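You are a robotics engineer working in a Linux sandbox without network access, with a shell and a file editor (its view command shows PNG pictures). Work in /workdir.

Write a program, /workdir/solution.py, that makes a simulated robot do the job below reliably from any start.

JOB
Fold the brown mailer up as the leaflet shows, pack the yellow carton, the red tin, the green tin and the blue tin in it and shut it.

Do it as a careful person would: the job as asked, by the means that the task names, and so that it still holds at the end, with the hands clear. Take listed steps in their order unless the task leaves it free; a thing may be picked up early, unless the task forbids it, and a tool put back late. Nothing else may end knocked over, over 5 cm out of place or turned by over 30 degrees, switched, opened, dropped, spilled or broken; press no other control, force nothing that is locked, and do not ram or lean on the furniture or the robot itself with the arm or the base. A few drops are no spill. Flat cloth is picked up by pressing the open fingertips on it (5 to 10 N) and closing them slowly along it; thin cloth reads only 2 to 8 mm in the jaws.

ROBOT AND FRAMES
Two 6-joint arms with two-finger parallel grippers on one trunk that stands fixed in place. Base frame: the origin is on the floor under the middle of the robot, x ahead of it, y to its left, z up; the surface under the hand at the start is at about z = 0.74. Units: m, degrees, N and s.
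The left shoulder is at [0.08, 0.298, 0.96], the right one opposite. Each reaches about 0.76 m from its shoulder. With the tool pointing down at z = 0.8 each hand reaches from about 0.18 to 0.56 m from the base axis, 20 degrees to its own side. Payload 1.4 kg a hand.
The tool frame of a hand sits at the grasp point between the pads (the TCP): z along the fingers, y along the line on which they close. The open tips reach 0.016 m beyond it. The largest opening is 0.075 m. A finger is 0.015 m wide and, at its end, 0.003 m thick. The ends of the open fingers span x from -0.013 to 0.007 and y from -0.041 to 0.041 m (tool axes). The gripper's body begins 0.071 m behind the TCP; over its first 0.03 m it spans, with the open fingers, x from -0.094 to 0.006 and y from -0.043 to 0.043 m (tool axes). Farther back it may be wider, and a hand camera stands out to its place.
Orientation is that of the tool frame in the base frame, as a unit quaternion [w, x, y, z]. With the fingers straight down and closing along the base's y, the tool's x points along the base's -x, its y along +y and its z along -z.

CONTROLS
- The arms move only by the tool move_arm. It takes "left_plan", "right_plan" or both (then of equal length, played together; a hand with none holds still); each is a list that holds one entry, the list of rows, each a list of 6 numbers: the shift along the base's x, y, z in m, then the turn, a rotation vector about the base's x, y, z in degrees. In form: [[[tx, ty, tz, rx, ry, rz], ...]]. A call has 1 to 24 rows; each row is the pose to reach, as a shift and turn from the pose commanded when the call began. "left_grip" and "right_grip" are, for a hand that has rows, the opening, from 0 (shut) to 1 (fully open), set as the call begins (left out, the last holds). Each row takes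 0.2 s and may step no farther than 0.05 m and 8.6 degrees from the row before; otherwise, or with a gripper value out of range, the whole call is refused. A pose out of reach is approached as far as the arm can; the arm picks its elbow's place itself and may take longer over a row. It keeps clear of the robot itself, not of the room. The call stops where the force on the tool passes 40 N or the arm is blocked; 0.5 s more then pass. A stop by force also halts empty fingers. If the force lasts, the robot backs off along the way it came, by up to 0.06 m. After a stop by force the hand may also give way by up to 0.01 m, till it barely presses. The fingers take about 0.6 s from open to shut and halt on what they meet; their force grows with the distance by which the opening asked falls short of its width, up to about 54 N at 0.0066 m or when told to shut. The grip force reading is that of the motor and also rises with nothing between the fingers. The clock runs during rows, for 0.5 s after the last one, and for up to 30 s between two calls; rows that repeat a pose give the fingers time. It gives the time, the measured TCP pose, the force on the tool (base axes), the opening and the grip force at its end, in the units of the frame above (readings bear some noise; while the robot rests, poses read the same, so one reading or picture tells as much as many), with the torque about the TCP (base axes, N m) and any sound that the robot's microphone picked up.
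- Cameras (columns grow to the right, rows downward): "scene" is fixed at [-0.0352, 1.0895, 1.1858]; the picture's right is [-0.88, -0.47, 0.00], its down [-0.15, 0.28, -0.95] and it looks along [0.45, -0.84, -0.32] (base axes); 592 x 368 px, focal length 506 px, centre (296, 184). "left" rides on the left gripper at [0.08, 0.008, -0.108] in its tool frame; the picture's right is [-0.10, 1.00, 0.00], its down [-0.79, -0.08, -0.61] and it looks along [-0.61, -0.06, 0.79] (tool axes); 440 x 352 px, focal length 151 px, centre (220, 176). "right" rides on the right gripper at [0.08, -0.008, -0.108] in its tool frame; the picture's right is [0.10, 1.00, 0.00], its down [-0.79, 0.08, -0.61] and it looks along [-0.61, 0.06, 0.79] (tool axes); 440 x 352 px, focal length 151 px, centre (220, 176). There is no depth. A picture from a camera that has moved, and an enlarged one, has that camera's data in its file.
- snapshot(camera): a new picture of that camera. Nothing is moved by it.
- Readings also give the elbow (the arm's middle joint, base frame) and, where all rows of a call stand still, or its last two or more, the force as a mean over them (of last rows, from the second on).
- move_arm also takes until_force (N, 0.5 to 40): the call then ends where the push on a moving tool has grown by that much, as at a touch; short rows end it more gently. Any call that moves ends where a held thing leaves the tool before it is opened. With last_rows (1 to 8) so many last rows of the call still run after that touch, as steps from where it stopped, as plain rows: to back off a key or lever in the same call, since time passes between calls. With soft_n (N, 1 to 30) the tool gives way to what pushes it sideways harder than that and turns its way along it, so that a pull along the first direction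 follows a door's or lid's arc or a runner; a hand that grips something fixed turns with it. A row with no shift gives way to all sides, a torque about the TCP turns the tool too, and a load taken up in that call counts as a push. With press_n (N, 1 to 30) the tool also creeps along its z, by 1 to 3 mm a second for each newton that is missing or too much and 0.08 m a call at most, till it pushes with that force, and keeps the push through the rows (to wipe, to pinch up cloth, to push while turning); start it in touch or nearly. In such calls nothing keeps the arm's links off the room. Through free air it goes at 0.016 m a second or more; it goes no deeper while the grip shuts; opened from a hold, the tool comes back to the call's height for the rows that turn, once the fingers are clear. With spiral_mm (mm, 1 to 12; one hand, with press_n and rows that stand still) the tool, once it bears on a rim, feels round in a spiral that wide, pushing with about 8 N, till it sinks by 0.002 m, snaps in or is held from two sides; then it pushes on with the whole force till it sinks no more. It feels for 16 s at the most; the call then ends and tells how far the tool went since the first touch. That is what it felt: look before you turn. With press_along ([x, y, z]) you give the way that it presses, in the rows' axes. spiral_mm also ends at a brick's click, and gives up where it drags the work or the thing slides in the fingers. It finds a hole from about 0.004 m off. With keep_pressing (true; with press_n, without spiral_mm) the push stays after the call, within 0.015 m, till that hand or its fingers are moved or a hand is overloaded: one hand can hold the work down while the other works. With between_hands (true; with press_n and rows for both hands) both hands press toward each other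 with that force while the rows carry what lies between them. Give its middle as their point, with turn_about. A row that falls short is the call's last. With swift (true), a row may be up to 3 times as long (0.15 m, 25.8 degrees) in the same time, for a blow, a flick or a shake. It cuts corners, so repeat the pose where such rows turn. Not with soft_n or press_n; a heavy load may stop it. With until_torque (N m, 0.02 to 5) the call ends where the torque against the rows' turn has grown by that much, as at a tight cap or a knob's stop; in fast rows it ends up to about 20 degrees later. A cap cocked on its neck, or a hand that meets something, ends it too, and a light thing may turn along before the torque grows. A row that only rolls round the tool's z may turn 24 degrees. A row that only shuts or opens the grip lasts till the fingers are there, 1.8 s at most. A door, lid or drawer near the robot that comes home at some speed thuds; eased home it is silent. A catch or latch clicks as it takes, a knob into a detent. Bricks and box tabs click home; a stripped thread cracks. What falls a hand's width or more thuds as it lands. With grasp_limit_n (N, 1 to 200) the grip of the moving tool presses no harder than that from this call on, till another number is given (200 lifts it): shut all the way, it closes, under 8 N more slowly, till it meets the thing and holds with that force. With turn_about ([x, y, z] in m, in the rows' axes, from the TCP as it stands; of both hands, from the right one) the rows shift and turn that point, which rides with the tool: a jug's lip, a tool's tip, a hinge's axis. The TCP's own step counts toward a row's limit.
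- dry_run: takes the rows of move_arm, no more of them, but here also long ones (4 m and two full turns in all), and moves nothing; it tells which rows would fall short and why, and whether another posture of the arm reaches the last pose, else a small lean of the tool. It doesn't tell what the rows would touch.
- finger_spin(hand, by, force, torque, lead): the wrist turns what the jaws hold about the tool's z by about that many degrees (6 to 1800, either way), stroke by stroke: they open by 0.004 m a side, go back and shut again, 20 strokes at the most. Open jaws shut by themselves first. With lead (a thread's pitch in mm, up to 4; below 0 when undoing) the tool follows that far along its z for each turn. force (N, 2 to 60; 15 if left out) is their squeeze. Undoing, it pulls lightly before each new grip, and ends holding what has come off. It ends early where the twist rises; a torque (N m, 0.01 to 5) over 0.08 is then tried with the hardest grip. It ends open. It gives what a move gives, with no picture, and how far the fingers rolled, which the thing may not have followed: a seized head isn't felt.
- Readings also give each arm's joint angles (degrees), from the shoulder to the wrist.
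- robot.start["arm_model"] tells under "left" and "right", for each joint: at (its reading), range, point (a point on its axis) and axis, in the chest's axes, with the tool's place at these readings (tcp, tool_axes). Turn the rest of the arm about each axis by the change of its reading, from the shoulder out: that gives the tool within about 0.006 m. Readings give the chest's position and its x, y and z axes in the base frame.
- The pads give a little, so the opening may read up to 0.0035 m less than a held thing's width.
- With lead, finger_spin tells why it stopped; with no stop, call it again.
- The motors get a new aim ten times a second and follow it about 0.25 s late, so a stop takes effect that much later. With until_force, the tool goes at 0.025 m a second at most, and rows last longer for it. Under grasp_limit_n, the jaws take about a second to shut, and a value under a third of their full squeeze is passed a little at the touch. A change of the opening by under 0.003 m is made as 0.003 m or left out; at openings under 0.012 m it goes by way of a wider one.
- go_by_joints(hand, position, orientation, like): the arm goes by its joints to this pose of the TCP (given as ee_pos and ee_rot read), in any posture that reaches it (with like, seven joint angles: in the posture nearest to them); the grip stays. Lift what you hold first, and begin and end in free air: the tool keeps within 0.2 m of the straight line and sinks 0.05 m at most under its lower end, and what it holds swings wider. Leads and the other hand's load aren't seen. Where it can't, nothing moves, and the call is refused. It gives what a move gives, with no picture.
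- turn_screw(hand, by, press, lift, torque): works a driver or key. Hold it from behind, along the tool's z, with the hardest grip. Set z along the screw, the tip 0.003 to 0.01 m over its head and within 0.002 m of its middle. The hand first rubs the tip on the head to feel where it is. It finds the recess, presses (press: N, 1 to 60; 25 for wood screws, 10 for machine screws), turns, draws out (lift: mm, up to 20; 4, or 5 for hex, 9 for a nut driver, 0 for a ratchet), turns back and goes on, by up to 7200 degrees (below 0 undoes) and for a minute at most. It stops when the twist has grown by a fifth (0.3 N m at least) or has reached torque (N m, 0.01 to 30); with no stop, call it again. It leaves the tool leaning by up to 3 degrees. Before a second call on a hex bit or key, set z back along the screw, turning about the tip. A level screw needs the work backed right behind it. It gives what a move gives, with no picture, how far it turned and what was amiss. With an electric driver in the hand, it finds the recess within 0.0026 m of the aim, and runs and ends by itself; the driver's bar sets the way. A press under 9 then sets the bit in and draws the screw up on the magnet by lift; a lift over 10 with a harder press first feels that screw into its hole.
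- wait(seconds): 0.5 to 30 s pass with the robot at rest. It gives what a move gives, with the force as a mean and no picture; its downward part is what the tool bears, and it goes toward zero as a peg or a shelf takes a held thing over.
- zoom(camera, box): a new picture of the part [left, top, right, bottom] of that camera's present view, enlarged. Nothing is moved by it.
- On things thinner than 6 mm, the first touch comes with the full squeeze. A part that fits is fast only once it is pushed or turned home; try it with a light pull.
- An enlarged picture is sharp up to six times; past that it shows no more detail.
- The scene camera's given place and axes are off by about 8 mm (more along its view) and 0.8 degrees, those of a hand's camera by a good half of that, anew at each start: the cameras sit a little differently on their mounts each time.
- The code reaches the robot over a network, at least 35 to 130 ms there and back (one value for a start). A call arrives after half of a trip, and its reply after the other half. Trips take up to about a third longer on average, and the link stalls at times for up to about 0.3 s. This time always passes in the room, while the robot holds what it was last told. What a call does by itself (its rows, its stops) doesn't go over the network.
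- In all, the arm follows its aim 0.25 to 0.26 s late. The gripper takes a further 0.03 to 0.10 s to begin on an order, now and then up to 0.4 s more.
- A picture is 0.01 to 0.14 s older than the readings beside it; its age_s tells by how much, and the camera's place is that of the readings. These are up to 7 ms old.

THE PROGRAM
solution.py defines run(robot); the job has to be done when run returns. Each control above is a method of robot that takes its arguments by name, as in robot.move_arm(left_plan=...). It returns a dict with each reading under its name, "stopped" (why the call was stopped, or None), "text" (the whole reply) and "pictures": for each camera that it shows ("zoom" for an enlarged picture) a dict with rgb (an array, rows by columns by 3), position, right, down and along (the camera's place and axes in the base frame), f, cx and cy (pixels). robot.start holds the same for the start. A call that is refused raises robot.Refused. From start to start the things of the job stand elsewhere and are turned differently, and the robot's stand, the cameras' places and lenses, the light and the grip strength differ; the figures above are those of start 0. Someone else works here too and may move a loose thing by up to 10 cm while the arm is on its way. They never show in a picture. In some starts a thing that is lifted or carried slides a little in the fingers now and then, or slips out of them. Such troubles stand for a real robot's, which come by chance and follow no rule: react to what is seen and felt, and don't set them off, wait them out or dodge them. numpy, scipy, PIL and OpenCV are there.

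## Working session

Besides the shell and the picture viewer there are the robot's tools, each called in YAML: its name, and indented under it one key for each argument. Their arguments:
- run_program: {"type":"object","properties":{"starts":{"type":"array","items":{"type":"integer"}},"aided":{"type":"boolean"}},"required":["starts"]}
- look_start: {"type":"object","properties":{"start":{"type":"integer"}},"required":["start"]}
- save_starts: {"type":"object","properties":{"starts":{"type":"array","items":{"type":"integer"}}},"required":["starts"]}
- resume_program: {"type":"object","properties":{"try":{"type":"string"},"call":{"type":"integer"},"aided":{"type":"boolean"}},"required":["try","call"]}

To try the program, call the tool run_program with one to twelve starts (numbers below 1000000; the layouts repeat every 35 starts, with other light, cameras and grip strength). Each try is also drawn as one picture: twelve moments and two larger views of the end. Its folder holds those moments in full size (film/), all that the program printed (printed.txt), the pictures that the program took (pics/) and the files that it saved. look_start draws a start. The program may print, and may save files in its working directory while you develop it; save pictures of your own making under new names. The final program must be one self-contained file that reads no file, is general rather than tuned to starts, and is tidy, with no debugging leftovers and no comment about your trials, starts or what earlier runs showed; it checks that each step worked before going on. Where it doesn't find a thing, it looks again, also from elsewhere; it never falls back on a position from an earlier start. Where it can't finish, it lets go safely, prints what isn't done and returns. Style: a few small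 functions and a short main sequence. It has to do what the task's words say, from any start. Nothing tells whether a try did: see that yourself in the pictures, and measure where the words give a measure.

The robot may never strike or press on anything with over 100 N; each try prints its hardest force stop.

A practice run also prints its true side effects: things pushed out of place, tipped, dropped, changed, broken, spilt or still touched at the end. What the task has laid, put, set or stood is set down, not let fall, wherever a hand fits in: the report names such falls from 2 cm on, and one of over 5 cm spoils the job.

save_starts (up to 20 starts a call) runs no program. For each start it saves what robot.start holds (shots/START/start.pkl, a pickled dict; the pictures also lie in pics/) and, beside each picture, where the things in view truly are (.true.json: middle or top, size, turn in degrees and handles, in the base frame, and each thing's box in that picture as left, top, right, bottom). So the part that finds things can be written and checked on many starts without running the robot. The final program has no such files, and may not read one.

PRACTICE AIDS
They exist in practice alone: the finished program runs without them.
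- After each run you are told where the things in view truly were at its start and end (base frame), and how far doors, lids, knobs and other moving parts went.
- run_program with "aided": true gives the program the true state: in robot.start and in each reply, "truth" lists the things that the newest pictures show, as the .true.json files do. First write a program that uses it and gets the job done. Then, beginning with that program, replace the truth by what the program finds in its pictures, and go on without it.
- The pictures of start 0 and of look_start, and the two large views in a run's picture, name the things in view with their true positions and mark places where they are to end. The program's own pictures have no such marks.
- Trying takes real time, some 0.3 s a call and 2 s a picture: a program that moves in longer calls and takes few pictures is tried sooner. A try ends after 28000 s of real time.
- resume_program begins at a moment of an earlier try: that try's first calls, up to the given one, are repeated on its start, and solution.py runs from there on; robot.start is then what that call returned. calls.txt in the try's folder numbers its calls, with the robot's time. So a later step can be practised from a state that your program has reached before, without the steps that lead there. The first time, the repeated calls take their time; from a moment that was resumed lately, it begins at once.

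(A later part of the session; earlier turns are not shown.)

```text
truly, at the end (base frame, m): brown mailer middle [0.309, -0.028, 0.741], turned -98.0 degrees; yellow carton middle [0.377, -0.406, 0.751], turned -22.0 degrees; brown mailer inside top [0.313, -0.029, 0.743], turned -98.0 degrees; red tin middle [0.398, 0.273, 0.75], turned -35.0 degrees; green tin middle [0.448, 0.178, 0.75], turned -97.0 degrees; blue tin middle [0.259, -0.339, 0.75], turned -143.0 degrees; brown mailer left inner wall middle [0.339, 0.177, 0.741], turned to 0.0 degrees (shut 90.0, open 0.0); brown mailer right inner wall middle [0.279, -0.233, 0.741], turned to 0.0 degrees (shut 90.0, open 0.0); brown mailer left wall top middle [0.334, 0.142, 0.741], turned to 0.0 degrees (shut 90.0, open 0.0); brown mailer right wall top middle [0.284, -0.198, 0.741], turned to 0.0 degrees (shut 90.0, open 0.0); brown mailer left front ear middle [0.233, 0.113, 0.741], turned to -0.0 degrees (shut 90.0, open 0.0); brown mailer left outer wall middle [0.328, 0.106, 0.741], turned to 0.0 degrees (shut 90.0, open 0.0); brown mailer right outer wall middle [0.289, -0.163, 0.741], turned to 0.0 degrees (shut 90.0, open 0.0); brown mailer right back ear middle [0.385, -0.169, 0.741], turned to 0.0 degrees (shut 90.0, open 0.0); brown mailer right front ear middle [0.196, -0.142, 0.741], turned to -0.0 degrees (shut 90.0, open 0.0); brown mailer left back ear middle [0.422, 0.086, 0.741], turned to 0.0 degrees (shut 90.0, open 0.0)
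truly, parts that move: brown mailer left outer wall turns from 90 (shut) to 0 (open) degrees: 0 at the start, 0 to 0 on the way, 0 at the end; brown mailer left wall top turns from 90 (shut) to 0 (open) degrees: 0 at the start, 0 to 0 on the way, 0 at the end; brown mailer left inner wall turns from 90 (shut) to 0 (open) degrees: 0 at the start, 0 to 0 on the way, 0 at the end; brown mailer left front ear turns from 90 (shut) to 0 (open) degrees: -0 at the start, -0 to -0 on the way, -0 at the end; brown mailer left back ear turns from 90 (shut) to 0 (open) degrees: 0 at the start, 0 to 0 on the way, 0 at the end; brown mailer right wall top turns from 90 (shut) to 0 (open) degrees: 0 at the start, 0 to 0 on the way, 0 at the end; brown mailer right inner wall turns from 90 (shut) to 0 (open) degrees: 0 at the start, 0 to 0 on the way, 0 at the end; brown mailer right outer wall turns from 90 (shut) to 0 (open) degrees: 0 at the start, 0 to 0 on the way, 0 at the end
Traceback (most recent call last):
  File "solution.py", line 2283, in _
    old(cell); mark(cell, f'calibrated leaflet {xyyaw(cell.leaflet)} table {np.array(cell.table) * 1000}')
    ~~~^^^^^^
  File "solution.py", line 1051, in calibrate
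    learnt = learn_arms(cell)
  File "solution.py", line 2208, in _new
    def _new(*a, **k): return f(old, *a, **k)
                              ~^^^^^^^^^^^^^^
  File "solution.py", line 2280, in _
    ok = old(cell); print('   learnt', ok, cell.robot.n, xyyaw(cell.mailer.place), *[f'\n     {a.errors} {(a.eye - a.mount)[:3, 3] * 1000}' for a in cell.arms.values()]); return ok
  File "solution.py", line 1020, in learn_arms
    for count, q in enumerate(calibration_postures(cell, arm, 9) + calibration_postures(cell, arm, 9)):
                              ~~~~~~~~~~~~~~~~~~~~^^^^^^^^^^^^^^
  File "solution.py", line 940, in calibration_postures
    chosen = [joints[np.linalg.norm(joints - arm.q, axis=1).argmin()]]
                     ~~~~~~~~~~~~~~~~~~~~~~~~~~~~~~~~~~~~~~~~~~~~~^^
ValueError: attempt to get argmin of an empty sequence
end 3 real 5 cpu 1

start 3: the program ran to its end; ended at 10 s after 3 calls; force stops 0; side effects: none; picture: runs/076_start3/film.png
truly, at the start (base frame, m): brown mailer middle [0.409, 0.044, 0.741], turned -102.0 degrees; yellow carton middle [0.407, -0.295, 0.751], turned -52.0 degrees; brown mailer inside top [0.413, 0.043, 0.743], turned -102.0 degrees; red tin middle [0.297, 0.311, 0.75], turned -78.0 degrees; green tin middle [0.39, 0.312, 0.75], turned 101.0 degrees; blue tin middle [0.498, -0.206, 0.75], turned -96.0 degrees; brown mailer left front ear middle [0.342, 0.189, 0.741], turned to -0.0 degrees (shut 90.0, open 0.0); brown mailer left outer wall middle [0.437, 0.177, 0.741], turned to 0.0 degrees (shut 90.0, open 0.0); brown mailer left wall top middle [0.444, 0.212, 0.741], turned to 0.0 degrees (shut 90.0, open 0.0); brown mailer left inner wall middle [0.452, 0.247, 0.741], turned to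 0.0 degrees (shut 90.0, open 0.0); brown mailer front wall middle [0.315, 0.064, 0.741], turned to 0.0 degrees (shut 90.0, open 0.0); brown mailer right wall top middle [0.373, -0.124, 0.741], turned to 0.0 degrees (shut 90.0, open 0.0); brown mailer right front ear middle [0.289, -0.062, 0.741], turned to -0.0 degrees (shut 90.0, open 0.0); brown mailer right inner wall middle [0.366, -0.159, 0.741], turned to 0.0 degrees (shut 90.0, open 0.0); brown mailer right outer wall middle [0.381, -0.089, 0.741], turned to 0.0 degrees (shut 90.0, open 0.0); brown mailer left back ear middle [0.529, 0.15, 0.741], turned to 0.0 degrees (shut 90.0, open 0.0)
truly, at the end (base frame, m): brown mailer middle [0.409, 0.044, 0.741], turned -102.0 degrees; yellow carton middle [0.407, -0.295, 0.751], turned -52.0 degrees; brown mailer inside top [0.413, 0.043, 0.743], turned -102.0 degrees; red tin middle [0.297, 0.311, 0.75], turned -78.0 degrees; green tin middle [0.39, 0.312, 0.75], turned 101.0 degrees; blue tin middle [0.498, -0.206, 0.75], turned -96.0 degrees; brown mailer left front ear middle [0.342, 0.189, 0.741], turned to -0.0 degrees (shut 90.0, open 0.0); brown mailer left inner wall middle [0.452, 0.247, 0.741], turned to 0.0 degrees (shut 90.0, open 0.0); brown mailer left wall top middle [0.444, 0.212, 0.741], turned to 0.0 degrees (shut 90.0, open 0.0); brown mailer left outer wall middle [0.437, 0.177, 0.741], turned to 0.0 degrees (shut 90.0, open 0.0); brown mailer front wall middle [0.315, 0.064, 0.741], turned to 0.0 degrees (shut 90.0, open 0.0); brown mailer right inner wall middle [0.366, -0.159, 0.741], turned to 0.0 degrees (shut 90.0, open 0.0); brown mailer right wall top middle [0.373, -0.124, 0.741], turned to 0.0 degrees (shut 90.0, open 0.0); brown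 mailer left back ear middle [0.529, 0.15, 0.741], turned to 0.0 degrees (shut 90.0, open 0.0); brown mailer right outer wall middle [0.381, -0.089, 0.741], turned to 0.0 degrees (shut 90.0, open 0.0); brown mailer right front ear middle [0.289, -0.062, 0.741], turned to -0.0 degrees (shut 90.0, open 0.0)
truly, parts that move: brown mailer left front ear turns from 90 (shut) to 0 (open) degrees: -0 at the start, -0 to -0 on the way, -0 at the end; brown mailer left outer wall turns from 90 (shut) to 0 (open) degrees: 0 at the start, 0 to 0 on the way, 0 at the end; brown mailer left wall top turns from 90 (shut) to 0 (open) degrees: 0 at the start, 0 to 0 on the way, 0 at the end; brown mailer left inner wall turns from 90 (shut) to 0 (open) degrees: 0 at the start, 0 to 0 on the way, 0 at the end; brown mailer front wall turns from 90 (shut) to 0 (open) degrees: 0 at the start, 0 to 0 on the way, 0 at the end; brown mailer right wall top turns from 90 (shut) to 0 (open) degrees: 0 at the start, 0 to 0 on the way, 0 at the end; brown mailer right front ear turns from 90 (shut) to 0 (open) degrees: -0 at the start, -0 to -0 on the way, -0 at the end; brown mailer right inner wall turns from 90 (shut) to 0 (open) degrees: 0 at the start, 0 to 0 on the way, 0 at the end
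Traceback (most recent call last):
  File "solution.py", line 2283, in _
    old(cell); mark(cell, f'calibrated leaflet {xyyaw(cell.leaflet)} table {np.array(cell.table) * 1000}')
    ~~~^^^^^^
  File "solution.py", line 1051, in calibrate
    learnt = learn_arms(cell)
  File "solution.py", line 2208, in _new
    def _new(*a, **k): return f(old, *a, **k)
                              ~^^^^^^^^^^^^^^
  File "solution.py", line 2280, in _
    ok = old(cell); print('   learnt', ok, cell.robot.n, xyyaw(cell.mailer.place), *[f'\n     {a.errors} {(a.eye - a.mount)[:3, 3] * 1000}' for a in cell.arms.values()]); return ok
  File "solution.py", line 1020, in learn_arms
    for count, q in enumerate(calibration_postures(cell, arm, 9) + calibration_postures(cell, arm, 9)):
                              ~~~~~~~~~~~~~~~~~~~~^^^^^^^^^^^^^^
  File "solution.py", line 940, in calibration_postures
    chosen = [joints[np.linalg.norm(joints - arm.q, axis=1).argmin()]]
                     ~~~~~~~~~~~~~~~~~~~~~~~~~~~~~~~~~~~~~~~~~~~~~^^
ValueError: attempt to get argmin of an empty sequence
end 3 real 5 cpu 1

start 5: the program ran to its end; ended at 10 s after 3 calls; force stops 0; side effects: none; picture: runs/076_start5/film.png
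truly, at the start (base frame, m): brown mailer middle [0.333, -0.05, 0.741], turned -90.0 degrees; yellow carton middle [0.304, -0.343, 0.751], turned 176.0 degrees; brown mailer inside top [0.337, -0.05, 0.743], turned -90.0 degrees; red tin middle [0.274, 0.276, 0.75], turned 125.0 degrees; green tin middle [0.427, 0.25, 0.75], turned 134.0 degrees; blue tin middle [0.425, -0.421, 0.75], turned -58.0 degrees; brown mailer left outer wall middle [0.334, 0.086, 0.741], turned to 0.0 degrees (shut 90.0, open 0.0); brown mailer left wall top middle [0.335, 0.122, 0.741], turned to 0.0 degrees (shut 90.0, open 0.0); brown mailer right outer wall middle [0.332, -0.186, 0.741], turned to 0.0 degrees (shut 90.0, open 0.0); brown mailer right wall top middle [0.332, -0.222, 0.741], turned to 0.0 degrees (shut 90.0, open 0.0); brown mailer right back ear middle [0.427, -0.18, 0.741], turned to 0.0 degrees (shut 90.0, open 0.0); brown mailer left inner wall middle [0.335, 0.157, 0.741], turned to 0.0 degrees (shut 90.0, open 0.0); brown mailer right inner wall middle [0.332, -0.257, 0.741], turned to 0.0 degrees (shut 90.0, open 0.0); brown mailer left front ear middle [0.239, 0.079, 0.741], turned to -0.0 degrees (shut 90.0, open 0.0); brown mailer left back ear middle [0.43, 0.078, 0.741], turned to 0.0 degrees (shut 90.0, open 0.0); brown mailer right front ear middle [0.237, -0.178, 0.741], turned to -0.0 degrees (shut 90.0, open 0.0)
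truly, at the end (base frame, m): brown mailer middle [0.333, -0.05, 0.741], turned -90.0 degrees; yellow carton middle [0.304, -0.343, 0.751], turned 176.0 degrees; brown mailer inside top [0.337, -0.05, 0.743], turned -90.0 degrees; red tin middle [0.274, 0.276, 0.75], turned 125.0 degrees; green tin middle [0.427, 0.25, 0.75], turned 134.0 degrees; blue tin middle [0.425, -0.421, 0.75], turned -58.0 degrees; brown mailer right inner wall middle [0.332, -0.257, 0.741], turned to 0.0 degrees (shut 90.0, open 0.0); brown mailer left inner wall middle [0.335, 0.157, 0.741], turned to 0.0 degrees (shut 90.0, open 0.0); brown mailer right wall top middle [0.332, -0.222, 0.741], turned to 0.0 degrees (shut 90.0, open 0.0); brown mailer left wall top middle [0.335, 0.122, 0.741], turned to 0.0 degrees (shut 90.0, open 0.0); brown mailer right outer wall middle [0.332, -0.186, 0.741], turned to 0.0 degrees (shut 90.0, open 0.0); brown mailer right front ear middle [0.237, -0.178, 0.741], turned to -0.0 degrees (shut 90.0, open 0.0); brown mailer left front ear middle [0.239, 0.079, 0.741], turned to -0.0 degrees (shut 90.0, open 0.0); brown mailer left outer wall middle [0.334, 0.086, 0.741], turned to 0.0 degrees (shut 90.0, open 0.0); brown mailer right back ear middle [0.427, -0.18, 0.741], turned to 0.0 degrees (shut 90.0, open 0.0); brown mailer left back ear middle [0.43, 0.078, 0.741], turned to 0.0 degrees (shut 90.0, open 0.0)
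truly, parts that move: brown mailer left outer wall turns from 90 (shut) to 0 (open) degrees: 0 at the start, 0 to 0 on the way, 0 at the end; brown mailer left wall top turns from 90 (shut) to 0 (open) degrees: 0 at the start, 0 to 0 on the way, 0 at the end; brown mailer right outer wall turns from 90 (shut) to 0 (open) degrees: 0 at the start, 0 to 0 on the way, 0 at the end; brown mailer right wall top turns from 90 (shut) to 0 (open) degrees: 0 at the start, 0 to 0 on the way, 0 at the end; brown mailer right back ear turns from 90 (shut) to 0 (open) degrees: 0 at the start, 0 to 0 on the way, 0 at the end; brown mailer left inner wall turns from 90 (shut) to 0 (open) degrees: 0 at the start, 0 to 0 on the way, 0 at the end; brown mailer right inner wall turns from 90 (shut) to 0 (open) degrees: 0 at the start, 0 to 0 on the way, 0 at the end; brown mailer left front ear turns from 90 (shut) to 0 (open) degrees: -0 at the start, -0 to -0 on the way, -0 at the end
Traceback (most recent call last):
  File "solution.py", line 2283, in _
    old(cell); mark(cell, f'calibrated leaflet {xyyaw(cell.leaflet)} table {np.array(cell.table) * 1000}')
    ~~~^^^^^^
  File "solution.py", line 1051, in calibrate
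    learnt = learn_arms(cell)
  File "solution.py", line 2208, in _new
    def _new(*a, **k): return f(old, *a, **k)
                              ~^^^^^^^^^^^^^^
  File "solution.py", line 2280, in _
    ok = old(cell); print('   learnt', ok, cell.robot.n, xyyaw(cell.mailer.place), *[f'\n     {a.errors} {(a.eye - a.mount)[:3, 3] * 1000}' for a in cell.arms.values()]); return ok
  File "solution.py", line 1020, in learn_arms
    for count, q in enumerate(calibration_postures(cell, arm, 9) + calibration_postures(cell, arm, 9)):
                              ~~~~~~~~~~~~~~~~~~~~^^^^^^^^^^^^^^
  File "solution.py", line 940, in calibration_postures
    chosen = [joints[np.linalg.norm(joints - arm.q, axis=1).argmin()]]
                     ~~~~~~~~~~~~~~~~~~~~~~~~~~~~~~~~~~~~~~~~~~~~~^^
ValueError: attempt to get argmin of an empty sequence
end 3 real 4 cpu 1

start 7: the program ran to its end; ended at 10 s after 3 calls; force stops 0; side effects: none; picture: runs/076_start7/film.png
truly, at the start (base frame, m): brown mailer middle [0.283, -0.076, 0.741], turned -122.0 degrees; yellow carton middle [0.206, -0.376, 0.751], turned 113.0 degrees; brown mailer inside top [0.287, -0.078, 0.743], turned -122.0 degrees; red tin middle [0.274, 0.206, 0.75], turned -175.0 degrees; green tin middle [0.417, 0.22, 0.75], turned -131.0 degrees; blue tin middle [0.289, -0.523, 0.75], turned 92.0 degrees; brown mailer left front ear middle [0.27, 0.084, 0.741], turned to -0.0 degrees (shut 90.0, open 0.0); brown mailer left outer wall middle [0.355, 0.04, 0.741], turned to 0.0 degrees (shut 90.0, open 0.0); brown mailer front wall middle [0.202, -0.025, 0.741], turned to 0.0 degrees (shut 90.0, open 0.0); brown mailer left wall top middle [0.374, 0.07, 0.741], turned to 0.0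 degrees (shut 90.0, open 0.0); brown mailer right back ear middle [0.296, -0.235, 0.741], turned to 0.0 degrees (shut 90.0, open 0.0); brown mailer left inner wall middle [0.393, 0.1, 0.741], turned to 0.0 degrees (shut 90.0, open 0.0); brown mailer left back ear middle [0.432, -0.017, 0.741], turned to 0.0 degrees (shut 90.0, open 0.0); brown mailer right lid wing middle [0.385, -0.276, 0.741], turned to 0.0 degrees (shut 90.0, open 0.0); brown mailer back wall middle [0.365, -0.127, 0.741], turned to -0.0 degrees (shut 90.0, open 0.0); brown mailer right outer wall middle [0.212, -0.191, 0.741], turned to 0.0 degrees (shut 90.0, open 0.0)
truly, at the end (base frame, m): brown mailer middle [0.283, -0.076, 0.741], turned -122.0 degrees; yellow carton middle [0.206, -0.376, 0.751], turned 113.0 degrees; brown mailer inside top [0.287, -0.078, 0.743], turned -122.0 degrees; red tin middle [0.274, 0.206, 0.75], turned -175.0 degrees; green tin middle [0.417, 0.22, 0.75], turned -131.0 degrees; blue tin middle [0.289, -0.523, 0.75], turned 92.0 degrees; brown mailer right back ear middle [0.296, -0.235, 0.741], turned to 0.0 degrees (shut 90.0, open 0.0); brown mailer right lid wing middle [0.385, -0.276, 0.741], turned to 0.0 degrees (shut 90.0, open 0.0); brown mailer right inner wall middle [0.174, -0.252, 0.741], turned to 0.0 degrees (shut 90.0, open 0.0); brown mailer right wall top middle [0.193, -0.222, 0.741], turned to 0.0 degrees (shut 90.0, open 0.0); brown mailer right outer wall middle [0.212, -0.191, 0.741], turned to 0.0 degrees (shut 90.0, open 0.0); brown mailer left front ear middle [0.27, 0.084, 0.741], turned to -0.0 degrees (shut 90.0, open 0.0); brown mailer left inner wall middle [0.393, 0.1, 0.741], turned to 0.0 degrees (shut 90.0, open 0.0); brown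 mailer left wall top middle [0.374, 0.07, 0.741], turned to 0.0 degrees (shut 90.0, open 0.0); brown mailer lid middle [0.446, -0.177, 0.741], turned to -0.0 degrees (shut 90.0, open 0.0); brown mailer back wall middle [0.365, -0.127, 0.741], turned to -0.0 degrees (shut 90.0, open 0.0)
truly, parts that move: brown mailer left front ear turns from 90 (shut) to 0 (open) degrees: -0 at the start, -0 to -0 on the way, -0 at the end; brown mailer left outer wall turns from 90 (shut) to 0 (open) degrees: 0 at the start, 0 to 0 on the way, 0 at the end; brown mailer front wall turns from 90 (shut) to 0 (open) degrees: 0 at the start, 0 to 0 on the way, 0 at the end; brown mailer left wall top turns from 90 (shut) to 0 (open) degrees: 0 at the start, 0 to 0 on the way, 0 at the end; brown mailer right back ear turns from 90 (shut) to 0 (open) degrees: 0 at the start, 0 to 0 on the way, 0 at the end; brown mailer left inner wall turns from 90 (shut) to 0 (open) degrees: 0 at the start, 0 to 0 on the way, 0 at the end; brown mailer left back ear turns from 90 (shut) to 0 (open) degrees: 0 at the start, 0 to 0 on the way, 0 at the end; brown mailer right lid wing turns from 90 (shut) to 0 (open) degrees: 0 at the start, 0 to 0 on the way, 0 at the end
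Traceback (most recent call last):
  File "solution.py", line 2283, in _
    old(cell); mark(cell, f'calibrated leaflet {xyyaw(cell.leaflet)} table {np.array(cell.table) * 1000}')
    ~~~^^^^^^
  File "solution.py", line 1051, in calibrate
    learnt = learn_arms(cell)
  File "solution.py", line 2208, in _new
    def _new(*a, **k): return f(old, *a, **k)
                              ~^^^^^^^^^^^^^^
  File "solution.py", line 2280, in _
    ok = old(cell); print('   learnt', ok, cell.robot.n, xyyaw(cell.mailer.place), *[f'\n     {a.errors} {(a.eye - a.mount)[:3, 3] * 1000}' for a in cell.arms.values()]); return ok
  File "solution.py", line 1020, in learn_arms
    for count, q in enumerate(calibration_postures(cell, arm, 9) + calibration_postures(cell, arm, 9)):
                              ~~~~~~~~~~~~~~~~~~~~^^^^^^^^^^^^^^
  File "solution.py", line 940, in calibration_postures
    chosen = [joints[np.linalg.norm(joints - arm.q, axis=1).argmin()]]
                     ~~~~~~~~~~~~~~~~~~~~~~~~~~~~~~~~~~~~~~~~~~~~~^^
ValueError: attempt to get argmin of an empty sequence
end 3 real 5 cpu 1

start 8: the program ran to its end; ended at 10 s after 3 calls; force stops 0; side effects: none; picture: runs/076_start8/film.png
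truly, at the start (base frame, m): brown mailer middle [0.336, 0.009, 0.741], turned -105.0 degrees; yellow carton middle [0.21, -0.316, 0.751], turned -15.0 degrees; brown mailer inside top [0.339, 0.008, 0.743], turned -105.0 degrees; red tin middle [0.228, 0.318, 0.75], turned -8.0 degrees; green tin middle [0.395, 0.379, 0.75], turned 19.0 degrees; blue tin middle [0.453, -0.342, 0.75], turned 34.0 degrees; brown mailer right outer wall middle [0.299, -0.122, 0.741], turned to 0.0 degrees (shut 90.0, open 0.0); brown mailer right wall top middle [0.29, -0.156, 0.741], turned to 0.0 degrees (shut 90.0, open 0.0); brown mailer right back ear middle [0.393, -0.14, 0.741], turned to 0.0 degrees (shut 90.0, open 0.0); brown mailer left front ear middle [0.278, 0.159, 0.741], turned to -0.0 degrees (shut 90.0, open 0.0); brown mailer left outer wall middle [0.372, 0.14, 0.741], turned to 0.0 degrees (shut 90.0, open 0.0); brown mailer right inner wall middle [0.28, -0.19, 0.741], turned to 0.0 degrees (shut 90.0, open 0.0); brown mailer left wall top middle [0.381, 0.175, 0.741], turned to 0.0 degrees (shut 90.0, open 0.0); brown mailer right front ear middle [0.21, -0.089, 0.741], turned to -0.0 degrees (shut 90.0, open 0.0); brown mailer front wall middle [0.243, 0.035, 0.741], turned to 0.0 degrees (shut 90.0, open 0.0); brown mailer left inner wall middle [0.391, 0.209, 0.741], turned to 0.0 degrees (shut 90.0, open 0.0)
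truly, at the end (base frame, m): brown mailer middle [0.336, 0.009, 0.741], turned -105.0 degrees; yellow carton middle [0.21, -0.316, 0.751], turned -15.0 degrees; brown mailer inside top [0.339, 0.008, 0.743], turned -105.0 degrees; red tin middle [0.228, 0.318, 0.75], turned -8.0 degrees; green tin middle [0.395, 0.379, 0.75], turned 19.0 degrees; blue tin middle [0.453, -0.342, 0.75], turned 34.0 degrees; brown mailer left front ear middle [0.278, 0.159, 0.741], turned to -0.0 degrees (shut 90.0, open 0.0); brown mailer left inner wall middle [0.391, 0.209, 0.741], turned to 0.0 degrees (shut 90.0, open 0.0); brown mailer left wall top middle [0.381, 0.175, 0.741], turned to 0.0 degrees (shut 90.0, open 0.0); brown mailer right inner wall middle [0.28, -0.19, 0.741], turned to 0.0 degrees (shut 90.0, open 0.0); brown mailer left outer wall middle [0.372, 0.14, 0.741], turned to 0.0 degrees (shut 90.0, open 0.0); brown mailer right wall top middle [0.29, -0.156, 0.741], turned to 0.0 degrees (shut 90.0, open 0.0); brown mailer right outer wall middle [0.299, -0.122, 0.741], turned to 0.0 degrees (shut 90.0, open 0.0); brown mailer right back ear middle [0.393, -0.14, 0.741], turned to 0.0 degrees (shut 90.0, open 0.0); brown mailer front wall middle [0.243, 0.035, 0.741], turned to 0.0 degrees (shut 90.0, open 0.0); brown mailer left back ear middle [0.462, 0.108, 0.741], turned to 0.0 degrees (shut 90.0, open 0.0)
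truly, parts that move: brown mailer right outer wall turns from 90 (shut) to 0 (open) degrees: 0 at the start, 0 to 0 on the way, 0 at the end; brown mailer right wall top turns from 90 (shut) to 0 (open) degrees: 0 at the start, 0 to 0 on the way, 0 at the end; brown mailer right back ear turns from 90 (shut) to 0 (open) degrees: 0 at the start, 0 to 0 on the way, 0 at the end; brown mailer left front ear turns from 90 (shut) to 0 (open) degrees: -0 at the start, -0 to -0 on the way, -0 at the end; brown mailer left outer wall turns from 90 (shut) to 0 (open) degrees: 0 at the start, 0 to 0 on the way, 0 at the end; brown mailer right inner wall turns from 90 (shut) to 0 (open) degrees: 0 at the start, 0 to 0 on the way, 0 at the end; brown mailer left wall top turns from 90 (shut) to 0 (open) degrees: 0 at the start, 0 to 0 on the way, 0 at the end; brown mailer right front ear turns from 90 (shut) to 0 (open) degrees: -0 at the start, -0 to -0 on the way, -0 at the end
Traceback (most recent call last):
  File "solution.py", line 2283, in _
    old(cell); mark(cell, f'calibrated leaflet {xyyaw(cell.leaflet)} table {np.array(cell.table) * 1000}')
    ~~~^^^^^^
  File "solution.py", line 1051, in calibrate
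    learnt = learn_arms(cell)
  File "solution.py", line 2208, in _new
    def _new(*a, **k): return f(old, *a, **k)
                              ~^^^^^^^^^^^^^^
  File "solution.py", line 2280, in _
    ok = old(cell); print('   learnt', ok, cell.robot.n, xyyaw(cell.mailer.place), *[f'\n     {a.errors} {(a.eye - a.mount)[:3, 3] * 1000}' for a in cell.arms.values()]); return ok
  File "solution.py", line 1020, in learn_arms
    for count, q in enumerate(calibration_postures(cell, arm, 9) + calibration_postures(cell, arm, 9)):
                              ~~~~~~~~~~~~~~~~~~~~^^^^^^^^^^^^^^
  File "solution.py", line 940, in calibration_postures
    chosen = [joints[np.linalg.norm(joints - arm.q, axis=1).argmin()]]
                     ~~~~~~~~~~~~~~~~~~~~~~~~~~~~~~~~~~~~~~~~~~~~~^^
ValueError: attempt to get argmin of an empty sequence
end 3 real 5 cpu 1

start 11: the program ran to its end; ended at 10 s after 3 calls; force stops 0; side effects: none; picture: runs/076_start11/film.png
truly, at the start (base frame, m): brown mailer middle [0.411, -0.043, 0.741], turned -106.0 degrees; yellow carton middle [0.425, -0.44, 0.751], turned 133.0 degrees; brown mailer inside top [0.415, -0.044, 0.743], turned -106.0 degrees; red tin middle [0.342, 0.206, 0.75], turned -45.0 degrees; green tin middle [0.535, 0.3, 0.75], turned 31.0 degrees; blue tin middle [0.684, -0.27, 0.75], turned 48.0 degrees; brown mailer right inner wall middle [0.355, -0.242, 0.741], turned to 0.0 degrees (shut 90.0, open 0.0); brown mailer right wall top middle [0.364, -0.208, 0.741], turned to 0.0 degrees (shut 90.0, open 0.0); brown mailer left front ear middle [0.355, 0.107, 0.741], turned to -0.0 degrees (shut 90.0, open 0.0); brown mailer right outer wall middle [0.374, -0.173, 0.741], turned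 to 0.0 degrees (shut 90.0, open 0.0); brown mailer right front ear middle [0.285, -0.14, 0.741], turned to -0.0 degrees (shut 90.0, open 0.0); brown mailer front wall middle [0.319, -0.016, 0.741], turned to 0.0 degrees (shut 90.0, open 0.0); brown mailer left outer wall middle [0.449, 0.088, 0.741], turned to 0.0 degrees (shut 90.0, open 0.0); brown mailer right back ear middle [0.468, -0.192, 0.741], turned to 0.0 degrees (shut 90.0, open 0.0); brown mailer left wall top middle [0.459, 0.123, 0.741], turned to 0.0 degrees (shut 90.0, open 0.0); brown mailer left inner wall middle [0.468, 0.157, 0.741], turned to 0.0 degrees (shut 90.0, open 0.0)
truly, at the end (base frame, m): brown mailer middle [0.411, -0.043, 0.741], turned -106.0 degrees; yellow carton middle [0.425, -0.44, 0.751], turned 133.0 degrees; brown mailer inside top [0.415, -0.044, 0.743], turned -106.0 degrees; red tin middle [0.342, 0.206, 0.75], turned -45.0 degrees; green tin middle [0.535, 0.3, 0.75], turned 31.0 degrees; blue tin middle [0.684, -0.27, 0.75], turned 48.0 degrees; brown mailer right inner wall middle [0.355, -0.242, 0.741], turned to 0.0 degrees (shut 90.0, open 0.0); brown mailer right wall top middle [0.364, -0.208, 0.741], turned to 0.0 degrees (shut 90.0, open 0.0); brown mailer left front ear middle [0.355, 0.107, 0.741], turned to -0.0 degrees (shut 90.0, open 0.0); brown mailer right outer wall middle [0.374, -0.173, 0.741], turned to 0.0 degrees (shut 90.0, open 0.0); brown mailer left inner wall middle [0.468, 0.157, 0.741], turned to 0.0 degrees (shut 90.0, open 0.0); brown mailer right front ear middle [0.285, -0.14, 0.741], turned to -0.0 degrees (shut 90.0, open 0.0); brown mailer left wall top middle [0.459, 0.123, 0.741], turned to 0.0 degrees (shut 90.0, open 0.0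); brown mailer right back ear middle [0.468, -0.192, 0.741], turned to 0.0 degrees (shut 90.0, open 0.0); brown mailer left outer wall middle [0.449, 0.088, 0.741], turned to 0.0 degrees (shut 90.0, open 0.0); brown mailer front wall middle [0.319, -0.016, 0.741], turned to 0.0 degrees (shut 90.0, open 0.0)
truly, parts that move: brown mailer right inner wall turns from 90 (shut) to 0 (open) degrees: 0 at the start, 0 to 0 on the way, 0 at the end; brown mailer right wall top turns from 90 (shut) to 0 (open) degrees: 0 at the start, 0 to 0 on the way, 0 at the end; brown mailer left front ear turns from 90 (shut) to 0 (open) degrees: -0 at the start, -0 to -0 on the way, -0 at the end; brown mailer right outer wall turns from 90 (shut) to 0 (open) degrees: 0 at the start, 0 to 0 on the way, 0 at the end; brown mailer right front ear turns from 90 (shut) to 0 (open) degrees: -0 at the start, -0 to -0 on the way, -0 at the end; brown mailer front wall turns from 90 (shut) to 0 (open) degrees: 0 at the start, 0 to 0 on the way, 0 at the end; brown mailer left outer wall turns from 90 (shut) to 0 (open) degrees: 0 at the start, 0 to 0 on the way, 0 at the end; brown mailer right back ear turns from 90 (shut) to 0 (open) degrees: 0 at the start, 0 to 0 on the way, 0 at the end
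Traceback (most recent call last):
  File "solution.py", line 2283, in _
    old(cell); mark(cell, f'calibrated leaflet {xyyaw(cell.leaflet)} table {np.array(cell.table) * 1000}')
    ~~~^^^^^^
  File "solution.py", line 1051, in calibrate
    learnt = learn_arms(cell)
  File "solution.py", line 2208, in _new
    def _new(*a, **k): return f(old, *a, **k)
                              ~^^^^^^^^^^^^^^
  File "solution.py", line 2280, in _
    ok = old(cell); print('   learnt', ok, cell.robot.n, xyyaw(cell.mailer.place), *[f'\n     {a.errors} {(a.eye - a.mount)[:3, 3] * 1000}' for a in cell.arms.values()]); return ok
  File "solution.py", line 1020, in learn_arms
    for count, q in enumerate(calibration_postures(cell, arm, 9) + calibration_postures(cell, arm, 9)):
                              ~~~~~~~~~~~~~~~~~~~~^^^^^^^^^^^^^^
  File "solution.py", line 940, in calibration_postures
    chosen = [joints[np.linalg.norm(joints - arm.q, axis=1).argmin()]]
                     ~~~~~~~~~~~~~~~~~~~~~~~~~~~~~~~~~~~~~~~~~~~~~^^
ValueError: attempt to get argmin of an empty sequence
end 3 real 4 cpu 1

start 12: the program ran to its end; ended at 10 s after 3 calls; force stops 0; side effects: none; picture: runs/076_start12/film.png
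truly, at the start (base frame, m): brown mailer middle [0.326, -0.021, 0.741], turned -102.0 degrees; yellow carton middle [0.453, -0.303, 0.751], turned -6.0 degrees; brown mailer inside top [0.33, -0.022, 0.743], turned -102.0 degrees; red tin middle [0.269, 0.283, 0.75], turned -12.0 degrees; green tin middle [0.454, 0.36, 0.75], turned 133.0 degrees; blue tin middle [0.249, -0.343, 0.75], turned 82.0 degrees; brown mailer left outer wall middle [0.355, 0.112, 0.741], turned to 0.0 degrees (shut 90.0, open 0.0); brown mailer right back ear middle [0.391, -0.167, 0.741], turned to 0.0 degrees (shut 90.0, open 0.0); brown mailer left front ear middle [0.26, 0.125, 0.741], turned to -0.0 degrees (shut 90.0, open 0.0); brown mailer left wall top middle [0.363, 0.147, 0.741], turned to 0.0 degrees (shut 90.0, open 0.0); brown mailer right outer wall middle [0.297, -0.154, 0.741], turned to 0.0 degrees (shut 90.0, open 0.0); brown mailer right wall top middle [0.289, -0.189, 0.741], turned to 0.0 degrees (shut 90.0, open 0.0); brown mailer right inner wall middle [0.281, -0.224, 0.741], turned to 0.0 degrees (shut 90.0, open 0.0); brown mailer left inner wall middle [0.37, 0.181, 0.741], turned to 0.0 degrees (shut 90.0, open 0.0); brown mailer left back ear middle [0.446, 0.084, 0.741], turned to 0.0 degrees (shut 90.0, open 0.0); brown mailer right lid wing middle [0.489, -0.176, 0.741], turned to 0.0 degrees (shut 90.0, open 0.0)
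truly, at the end (base frame, m): brown mailer middle [0.326, -0.021, 0.741], turned -102.0 degrees; yellow carton middle [0.453, -0.303, 0.751], turned -6.0 degrees; brown mailer inside top [0.33, -0.022, 0.743], turned -102.0 degrees; red tin middle [0.269, 0.283, 0.75], turned -12.0 degrees; green tin middle [0.454, 0.36, 0.75], turned 133.0 degrees; blue tin middle [0.249, -0.343, 0.75], turned 82.0 degrees; brown mailer right inner wall middle [0.281, -0.224, 0.741], turned to 0.0 degrees (shut 90.0, open 0.0); brown mailer left inner wall middle [0.37, 0.181, 0.741], turned to 0.0 degrees (shut 90.0, open 0.0); brown mailer left front ear middle [0.26, 0.125, 0.741], turned to -0.0 degrees (shut 90.0, open 0.0); brown mailer left wall top middle [0.363, 0.147, 0.741], turned to 0.0 degrees (shut 90.0, open 0.0); brown mailer right wall top middle [0.289, -0.189, 0.741], turned to 0.0 degrees (shut 90.0, open 0.0); brown mailer left outer wall middle [0.355, 0.112, 0.741], turned to 0.0 degrees (shut 90.0, open 0.0); brown mailer right outer wall middle [0.297, -0.154, 0.741], turned to 0.0 degrees (shut 90.0, open 0.0); brown mailer right back ear middle [0.391, -0.167, 0.741], turned to 0.0 degrees (shut 90.0, open 0.0); brown mailer right front ear middle [0.205, -0.127, 0.741], turned to -0.0 degrees (shut 90.0, open 0.0); brown mailer left back ear middle [0.446, 0.084, 0.741], turned to 0.0 degrees (shut 90.0, open 0.0)
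truly, parts that move: brown mailer left outer wall turns from 90 (shut) to 0 (open) degrees: 0 at the start, 0 to 0 on the way, 0 at the end; brown mailer right back ear turns from 90 (shut) to 0 (open) degrees: 0 at the start, 0 to 0 on the way, 0 at the end; brown mailer left front ear turns from 90 (shut) to 0 (open) degrees: -0 at the start, -0 to -0 on the way, -0 at the end; brown mailer left wall top turns from 90 (shut) to 0 (open) degrees: 0 at the start, 0 to 0 on the way, 0 at the end; brown mailer right outer wall turns from 90 (shut) to 0 (open) degrees: 0 at the start, 0 to 0 on the way, 0 at the end; brown mailer right wall top turns from 90 (shut) to 0 (open) degrees: 0 at the start, 0 to 0 on the way, 0 at the end; brown mailer right inner wall turns from 90 (shut) to 0 (open) degrees: 0 at the start, 0 to 0 on the way, 0 at the end; brown mailer left inner wall turns from 90 (shut) to 0 (open) degrees: 0 at the start, 0 to 0 on the way, 0 at the end
Traceback (most recent call last):
  File "solution.py", line 2283, in _
    old(cell); mark(cell, f'calibrated leaflet {xyyaw(cell.leaflet)} table {np.array(cell.table) * 1000}')
    ~~~^^^^^^
  File "solution.py", line 1051, in calibrate
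    learnt = learn_arms(cell)
  File "solution.py", line 2208, in _new
    def _new(*a, **k): return f(old, *a, **k)
                              ~^^^^^^^^^^^^^^
  File "solution.py", line 2280, in _
    ok = old(cell); print('   learnt', ok, cell.robot.n, xyyaw(cell.mailer.place), *[f'\n     {a.errors} {(a.eye - a.mount)[:3, 3] * 1000}' for a in cell.arms.values()]); return ok
  File "solution.py", line 1020, in learn_arms
    for count, q in enumerate(calibration_postures(cell, arm, 9) + calibration_postures(cell, arm, 9)):
                              ~~~~~~~~~~~~~~~~~~~~^^^^^^^^^^^^^^
  File "solution.py", line 940, in calibration_postures
    chosen = [joints[np.linalg.norm(joints - arm.q, axis=1).argmin()]]
                     ~~~~~~~~~~~~~~~~~~~~~~~~~~~~~~~~~~~~~~~~~~~~~^^
ValueError: attempt to get argmin of an empty sequence
end 3 real 5 cpu 1

start 13: the program ran to its end; ended at 7 s after 3 calls; force stops 0; side effects: none; picture: runs/076_start13/film.png
truly, at the start (base frame, m): brown mailer middle [0.27, 0.081, 0.741], turned -102.0 degrees; yellow carton middle [0.552, -0.126, 0.751], turned 24.0 degrees; brown mailer inside top [0.274, 0.08, 0.743], turned -102.0 degrees; red tin middle [0.342, 0.406, 0.75], turned -31.0 degrees; green tin middle [0.445, 0.379, 0.75], turned 160.0 degrees; blue tin middle [0.306, -0.299, 0.75], turned 116.0 degrees; brown mailer left wall top middle [0.307, 0.249, 0.741], turned to 0.0 degrees (shut 90.0, open 0.0); brown mailer left inner wall middle [0.314, 0.284, 0.741], turned to 0.0 degrees (shut 90.0, open 0.0); brown mailer left outer wall middle [0.299, 0.214, 0.741], turned to 0.0 degrees (shut 90.0, open 0.0); brown mailer left front ear middle [0.204, 0.227, 0.741], turned to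 -0.0 degrees (shut 90.0, open 0.0); brown mailer left back ear middle [0.39, 0.186, 0.741], turned to 0.0 degrees (shut 90.0, open 0.0); brown mailer front wall middle [0.176, 0.102, 0.741], turned to 0.0 degrees (shut 90.0, open 0.0); brown mailer back wall middle [0.364, 0.06, 0.741], turned to -0.0 degrees (shut 90.0, open 0.0); brown mailer left lid wing middle [0.483, 0.153, 0.741], turned to 0.0 degrees (shut 90.0, open 0.0); brown mailer lid middle [0.457, 0.04, 0.741], turned to -0.0 degrees (shut 90.0, open 0.0); brown mailer right outer wall middle [0.241, -0.052, 0.741], turned to 0.0 degrees (shut 90.0, open 0.0)
truly, at the end (base frame, m): brown mailer middle [0.27, 0.081, 0.741], turned -102.0 degrees; yellow carton middle [0.552, -0.126, 0.751], turned 24.0 degrees; brown mailer inside top [0.274, 0.08, 0.743], turned -102.0 degrees; red tin middle [0.342, 0.406, 0.75], turned -31.0 degrees; green tin middle [0.445, 0.379, 0.75], turned 160.0 degrees; blue tin middle [0.306, -0.299, 0.75], turned 116.0 degrees; brown mailer left inner wall middle [0.314, 0.284, 0.741], turned to 0.0 degrees (shut 90.0, open 0.0); brown mailer left wall top middle [0.307, 0.249, 0.741], turned to 0.0 degrees (shut 90.0, open 0.0); brown mailer left outer wall middle [0.299, 0.214, 0.741], turned to 0.0 degrees (shut 90.0, open 0.0); brown mailer left front ear middle [0.204, 0.227, 0.741], turned to -0.0 degrees (shut 90.0, open 0.0); brown mailer left back ear middle [0.39, 0.186, 0.741], turned to 0.0 degrees (shut 90.0, open 0.0); brown mailer front wall middle [0.176, 0.102, 0.741], turned to 0.0 degrees (shut 90.0, open 0.0); brown mailer left lid wing middle [0.483, 0.153, 0.741], turned to 0.0 degrees (shut 90.0, open 0.0); brown mailer back wall middle [0.364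, 0.06, 0.741], turned to -0.0 degrees (shut 90.0, open 0.0); brown mailer right inner wall middle [0.225, -0.121, 0.741], turned to 0.0 degrees (shut 90.0, open 0.0); brown mailer right wall top middle [0.233, -0.087, 0.741], turned to 0.0 degrees (shut 90.0, open 0.0)
truly, parts that move: brown mailer left wall top turns from 90 (shut) to 0 (open) degrees: 0 at the start, 0 to 0 on the way, 0 at the end; brown mailer left inner wall turns from 90 (shut) to 0 (open) degrees: 0 at the start, 0 to 0 on the way, 0 at the end; brown mailer left outer wall turns from 90 (shut) to 0 (open) degrees: 0 at the start, 0 to 0 on the way, 0 at the end; brown mailer left front ear turns from 90 (shut) to 0 (open) degrees: -0 at the start, -0 to -0 on the way, -0 at the end; brown mailer left back ear turns from 90 (shut) to 0 (open) degrees: 0 at the start, 0 to 0 on the way, 0 at the end; brown mailer front wall turns from 90 (shut) to 0 (open) degrees: 0 at the start, 0 to 0 on the way, 0 at the end; brown mailer back wall turns from 90 (shut) to 0 (open) degrees: -0 at the start, -0 to -0 on the way, -0 at the end; brown mailer left lid wing turns from 90 (shut) to 0 (open) degrees: 0 at the start, 0 to 0 on the way, 0 at the end
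Traceback (most recent call last):
  File "solution.py", line 2283, in _
    old(cell); mark(cell, f'calibrated leaflet {xyyaw(cell.leaflet)} table {np.array(cell.table) * 1000}')
    ~~~^^^^^^
  File "solution.py", line 1051, in calibrate
    learnt = learn_arms(cell)
  File "solution.py", line 2208, in _new
    def _new(*a, **k): return f(old, *a, **k)
                              ~^^^^^^^^^^^^^^
  File "solution.py", line 2280, in _
    ok = old(cell); print('   learnt', ok, cell.robot.n, xyyaw(cell.mailer.place), *[f'\n     {a.errors} {(a.eye - a.mount)[:3, 3] * 1000}' for a in cell.arms.values()]); return ok
  File "solution.py", line 1020, in learn_arms
    for count, q in enumerate(calibration_postures(cell, arm, 9) + calibration_postures(cell, arm, 9)):
                              ~~~~~~~~~~~~~~~~~~~~^^^^^^^^^^^^^^
  File "solution.py", line 940, in calibration_postures
    chosen = [joints[np.linalg.norm(joints - arm.q, axis=1).argmin()]]
                     ~~~~~~~~~~~~~~~~~~~~~~~~~~~~~~~~~~~~~~~~~~~~~^^
ValueError: attempt to get argmin of an empty sequence
end 3 real 3 cpu 1

start 15: the program ran to its end; ended at 10 s after 3 calls; force stops 0; side effects: none; picture: runs/076_start15/film.png
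truly, at the start (base frame, m): brown mailer middle [0.416, -0.066, 0.741], turned -83.0 degrees; yellow carton middle [0.643, -0.285, 0.751], turned -2.0 degrees; brown mailer inside top [0.42, -0.066, 0.743], turned -83.0 degrees; red tin middle [0.432, 0.281, 0.75], turned 92.0 degrees; green tin middle [0.532, 0.264, 0.75], turned -117.0 degrees; blue tin middle [0.344, -0.382, 0.75], turned 31.0 degrees; brown mailer right front ear middle [0.337, -0.206, 0.741], turned to -0.0 degrees (shut 90.0, open 0.0); brown mailer right outer wall middle [0.432, -0.201, 0.741], turned to 0.0 degrees (shut 90.0, open 0.0); brown mailer front wall middle [0.32, -0.078, 0.741], turned to 0.0 degrees (shut 90.0, open 0.0); brown mailer right wall top middle [0.436, -0.237, 0.741], turned to 0.0 degrees (shut 90.0, open 0.0); brown mailer right inner wall middle [0.441, -0.272, 0.741], turned to 0.0 degrees (shut 90.0, open 0.0); brown mailer left front ear middle [0.306, 0.05, 0.741], turned to -0.0 degrees (shut 90.0, open 0.0); brown mailer right back ear middle [0.526, -0.183, 0.741], turned to 0.0 degrees (shut 90.0, open 0.0); brown mailer back wall middle [0.512, -0.055, 0.741], turned to -0.0 degrees (shut 90.0, open 0.0); brown mailer left outer wall middle [0.399, 0.069, 0.741], turned to 0.0 degrees (shut 90.0, open 0.0); brown mailer left wall top middle [0.395, 0.104, 0.741], turned to 0.0 degrees (shut 90.0, open 0.0)
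truly, at the end (base frame, m): brown mailer middle [0.416, -0.066, 0.741], turned -83.0 degrees; yellow carton middle [0.643, -0.285, 0.751], turned -2.0 degrees; brown mailer inside top [0.42, -0.066, 0.743], turned -83.0 degrees; red tin middle [0.432, 0.281, 0.75], turned 92.0 degrees; green tin middle [0.532, 0.264, 0.75], turned -117.0 degrees; blue tin middle [0.344, -0.382, 0.75], turned 31.0 degrees; brown mailer right front ear middle [0.337, -0.206, 0.741], turned to -0.0 degrees (shut 90.0, open 0.0); brown mailer left inner wall middle [0.391, 0.139, 0.741], turned to 0.0 degrees (shut 90.0, open 0.0); brown mailer right inner wall middle [0.441, -0.272, 0.741], turned to 0.0 degrees (shut 90.0, open 0.0); brown mailer right wall top middle [0.436, -0.237, 0.741], turned to 0.0 degrees (shut 90.0, open 0.0); brown mailer left wall top middle [0.395, 0.104, 0.741], turned to 0.0 degrees (shut 90.0, open 0.0); brown mailer right outer wall middle [0.432, -0.201, 0.741], turned to 0.0 degrees (shut 90.0, open 0.0); brown mailer left front ear middle [0.306, 0.05, 0.741], turned to -0.0 degrees (shut 90.0, open 0.0); brown mailer left outer wall middle [0.399, 0.069, 0.741], turned to 0.0 degrees (shut 90.0, open 0.0); brown mailer front wall middle [0.32, -0.078, 0.741], turned to 0.0 degrees (shut 90.0, open 0.0); brown mailer left back ear middle [0.495, 0.073, 0.741], turned to 0.0 degrees (shut 90.0, open 0.0)
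truly, parts that move: brown mailer right front ear turns from 90 (shut) to 0 (open) degrees: -0 at the start, -0 to -0 on the way, -0 at the end; brown mailer right outer wall turns from 90 (shut) to 0 (open) degrees: 0 at the start, 0 to 0 on the way, 0 at the end; brown mailer front wall turns from 90 (shut) to 0 (open) degrees: 0 at the start, 0 to 0 on the way, 0 at the end; brown mailer right wall top turns from 90 (shut) to 0 (open) degrees: 0 at the start, 0 to 0 on the way, 0 at the end; brown mailer right inner wall turns from 90 (shut) to 0 (open) degrees: 0 at the start, 0 to 0 on the way, 0 at the end; brown mailer left front ear turns from 90 (shut) to 0 (open) degrees: -0 at the start, -0 to -0 on the way, -0 at the end; brown mailer right back ear turns from 90 (shut) to 0 (open) degrees: 0 at the start, 0 to 0 on the way, 0 at the end; brown mailer back wall turns from 90 (shut) to 0 (open) degrees: -0 at the start, -0 to -0 on the way, -0 at the end
Traceback (most recent call last):
  File "solution.py", line 2283, in _
    old(cell); mark(cell, f'calibrated leaflet {xyyaw(cell.leaflet)} table {np.array(cell.table) * 1000}')
    ~~~^^^^^^
  File "solution.py", line 1051, in calibrate
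    learnt = learn_arms(cell)
  File "solution.py", line 2208, in _new
    def _new(*a, **k): return f(old, *a, **k)
                              ~^^^^^^^^^^^^^^
  File "solution.py", line 2280, in _
    ok = old(cell); print('   learnt', ok, cell.robot.n, xyyaw(cell.mailer.place), *[f'\n     {a.errors} {(a.eye - a.mount)[:3, 3] * 1000}' for a in cell.arms.values()]); return ok
  File "solution.py", line 1020, in learn_arms
    for count, q in enumerate(calibration_postures(cell, arm, 9) + calibration_postures(cell, arm, 9)):
                              ~~~~~~~~~~~~~~~~~~~~^^^^^^^^^^^^^^
  File "solution.py", line 940, in calibration_postures
    chosen = [joints[np.linalg.norm(joints - arm.q, axis=1).argmin()]]
                     ~~~~~~~~~~~~~~~~~~~~~~~~~~~~~~~~~~~~~~~~~~~~~^^
ValueError: attempt to get argmin of an empty sequence
end 3 real 5 cpu 1

start 16: the program ran to its end; ended at 10 s after 3 calls; force stops 0; side effects: none; picture: runs/076_start16/film.png
truly, at the start (base frame, m): brown mailer middle [0.273, 0.024, 0.741], turned -109.0 degrees; yellow carton middle [0.391, -0.291, 0.751], turned 123.0 degrees; brown mailer inside top [0.277, 0.023, 0.743], turned -109.0 degrees; red tin middle [0.209, 0.271, 0.75], turned -143.0 degrees; green tin middle [0.327, 0.313, 0.75], turned -129.0 degrees; blue tin middle [0.492, -0.257, 0.75], turned 37.0 degrees; brown mailer left wall top middle [0.33, 0.186, 0.741], turned to 0.0 degrees (shut 90.0, open 0.0); brown mailer left inner wall middle [0.342, 0.22, 0.741], turned to 0.0 degrees (shut 90.0, open 0.0); brown mailer left outer wall middle [0.318, 0.152, 0.741], turned to 0.0 degrees (shut 90.0, open 0.0); brown mailer left back ear middle [0.406, 0.114, 0.741], turned to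 0.0 degrees (shut 90.0, open 0.0); brown mailer right back ear middle [0.321, -0.129, 0.741], turned to 0.0 degrees (shut 90.0, open 0.0); brown mailer left front ear middle [0.226, 0.177, 0.741], turned to -0.0 degrees (shut 90.0, open 0.0); brown mailer right outer wall middle [0.228, -0.104, 0.741], turned to 0.0 degrees (shut 90.0, open 0.0); brown mailer right lid wing middle [0.417, -0.149, 0.741], turned to 0.0 degrees (shut 90.0, open 0.0); brown mailer back wall middle [0.365, -0.008, 0.741], turned to -0.0 degrees (shut 90.0, open 0.0); brown mailer right wall top middle [0.216, -0.138, 0.741], turned to 0.0 degrees (shut 90.0, open 0.0)
truly, at the end (base frame, m): brown mailer middle [0.273, 0.024, 0.741], turned -109.0 degrees; yellow carton middle [0.391, -0.291, 0.751], turned 123.0 degrees; brown mailer inside top [0.277, 0.023, 0.743], turned -109.0 degrees; red tin middle [0.209, 0.271, 0.75], turned -143.0 degrees; green tin middle [0.327, 0.313, 0.75], turned -129.0 degrees; blue tin middle [0.492, -0.257, 0.75], turned 37.0 degrees; brown mailer left inner wall middle [0.342, 0.22, 0.741], turned to 0.0 degrees (shut 90.0, open 0.0); brown mailer left wall top middle [0.33, 0.186, 0.741], turned to 0.0 degrees (shut 90.0, open 0.0); brown mailer left front ear middle [0.226, 0.177, 0.741], turned to -0.0 degrees (shut 90.0, open 0.0); brown mailer left outer wall middle [0.318, 0.152, 0.741], turned to 0.0 degrees (shut 90.0, open 0.0); brown mailer right inner wall middle [0.205, -0.171, 0.741], turned to 0.0 degrees (shut 90.0, open 0.0); brown mailer left back ear middle [0.406, 0.114, 0.741], turned to 0.0 degrees (shut 90.0, open 0.0); leaflet middle [0.572, 0.411, 0.873], turned -80.0 degrees; brown mailer right wall top middle [0.216, -0.138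, 0.741], turned to 0.0 degrees (shut 90.0, open 0.0); brown mailer right back ear middle [0.321, -0.129, 0.741], turned to 0.0 degrees (shut 90.0, open 0.0); brown mailer front wall middle [0.182, 0.056, 0.741], turned to 0.0 degrees (shut 90.0, open 0.0)
truly, parts that move: brown mailer left wall top turns from 90 (shut) to 0 (open) degrees: 0 at the start, 0 to 0 on the way, 0 at the end; brown mailer left inner wall turns from 90 (shut) to 0 (open) degrees: 0 at the start, 0 to 0 on the way, 0 at the end; brown mailer left outer wall turns from 90 (shut) to 0 (open) degrees: 0 at the start, 0 to 0 on the way, 0 at the end; brown mailer left back ear turns from 90 (shut) to 0 (open) degrees: 0 at the start, 0 to 0 on the way, 0 at the end; brown mailer right back ear turns from 90 (shut) to 0 (open) degrees: 0 at the start, 0 to 0 on the way, 0 at the end; brown mailer left front ear turns from 90 (shut) to 0 (open) degrees: -0 at the start, -0 to -0 on the way, -0 at the end; brown mailer right outer wall turns from 90 (shut) to 0 (open) degrees: 0 at the start, 0 to 0 on the way, 0 at the end; brown mailer right lid wing turns from 90 (shut) to 0 (open) degrees: 0 at the start, 0 to 0 on the way, 0 at the end
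Traceback (most recent call last):
  File "solution.py", line 2283, in _
    old(cell); mark(cell, f'calibrated leaflet {xyyaw(cell.leaflet)} table {np.array(cell.table) * 1000}')
    ~~~^^^^^^
  File "solution.py", line 1051, in calibrate
    learnt = learn_arms(cell)
  File "solution.py", line 2208, in _new
    def _new(*a, **k): return f(old, *a, **k)
                              ~^^^^^^^^^^^^^^
  File "solution.py", line 2280, in _
    ok = old(cell); print('   learnt', ok, cell.robot.n, xyyaw(cell.mailer.place), *[f'\n     {a.errors} {(a.eye - a.mount)[:3, 3] * 1000}' for a in cell.arms.values()]); return ok
  File "solution.py", line 1020, in learn_arms
    for count, q in enumerate(calibration_postures(cell, arm, 9) + calibration_postures(cell, arm, 9)):
                              ~~~~~~~~~~~~~~~~~~~~^^^^^^^^^^^^^^
  File "solution.py", line 940, in calibration_postures
    chosen = [joints[np.linalg.norm(joints - arm.q, axis=1).argmin()]]
                     ~~~~~~~~~~~~~~~~~~~~~~~~~~~~~~~~~~~~~~~~~~~~~^^
ValueError: attempt to get argmin of an empty sequence
end 3 real 5 cpu 1
```

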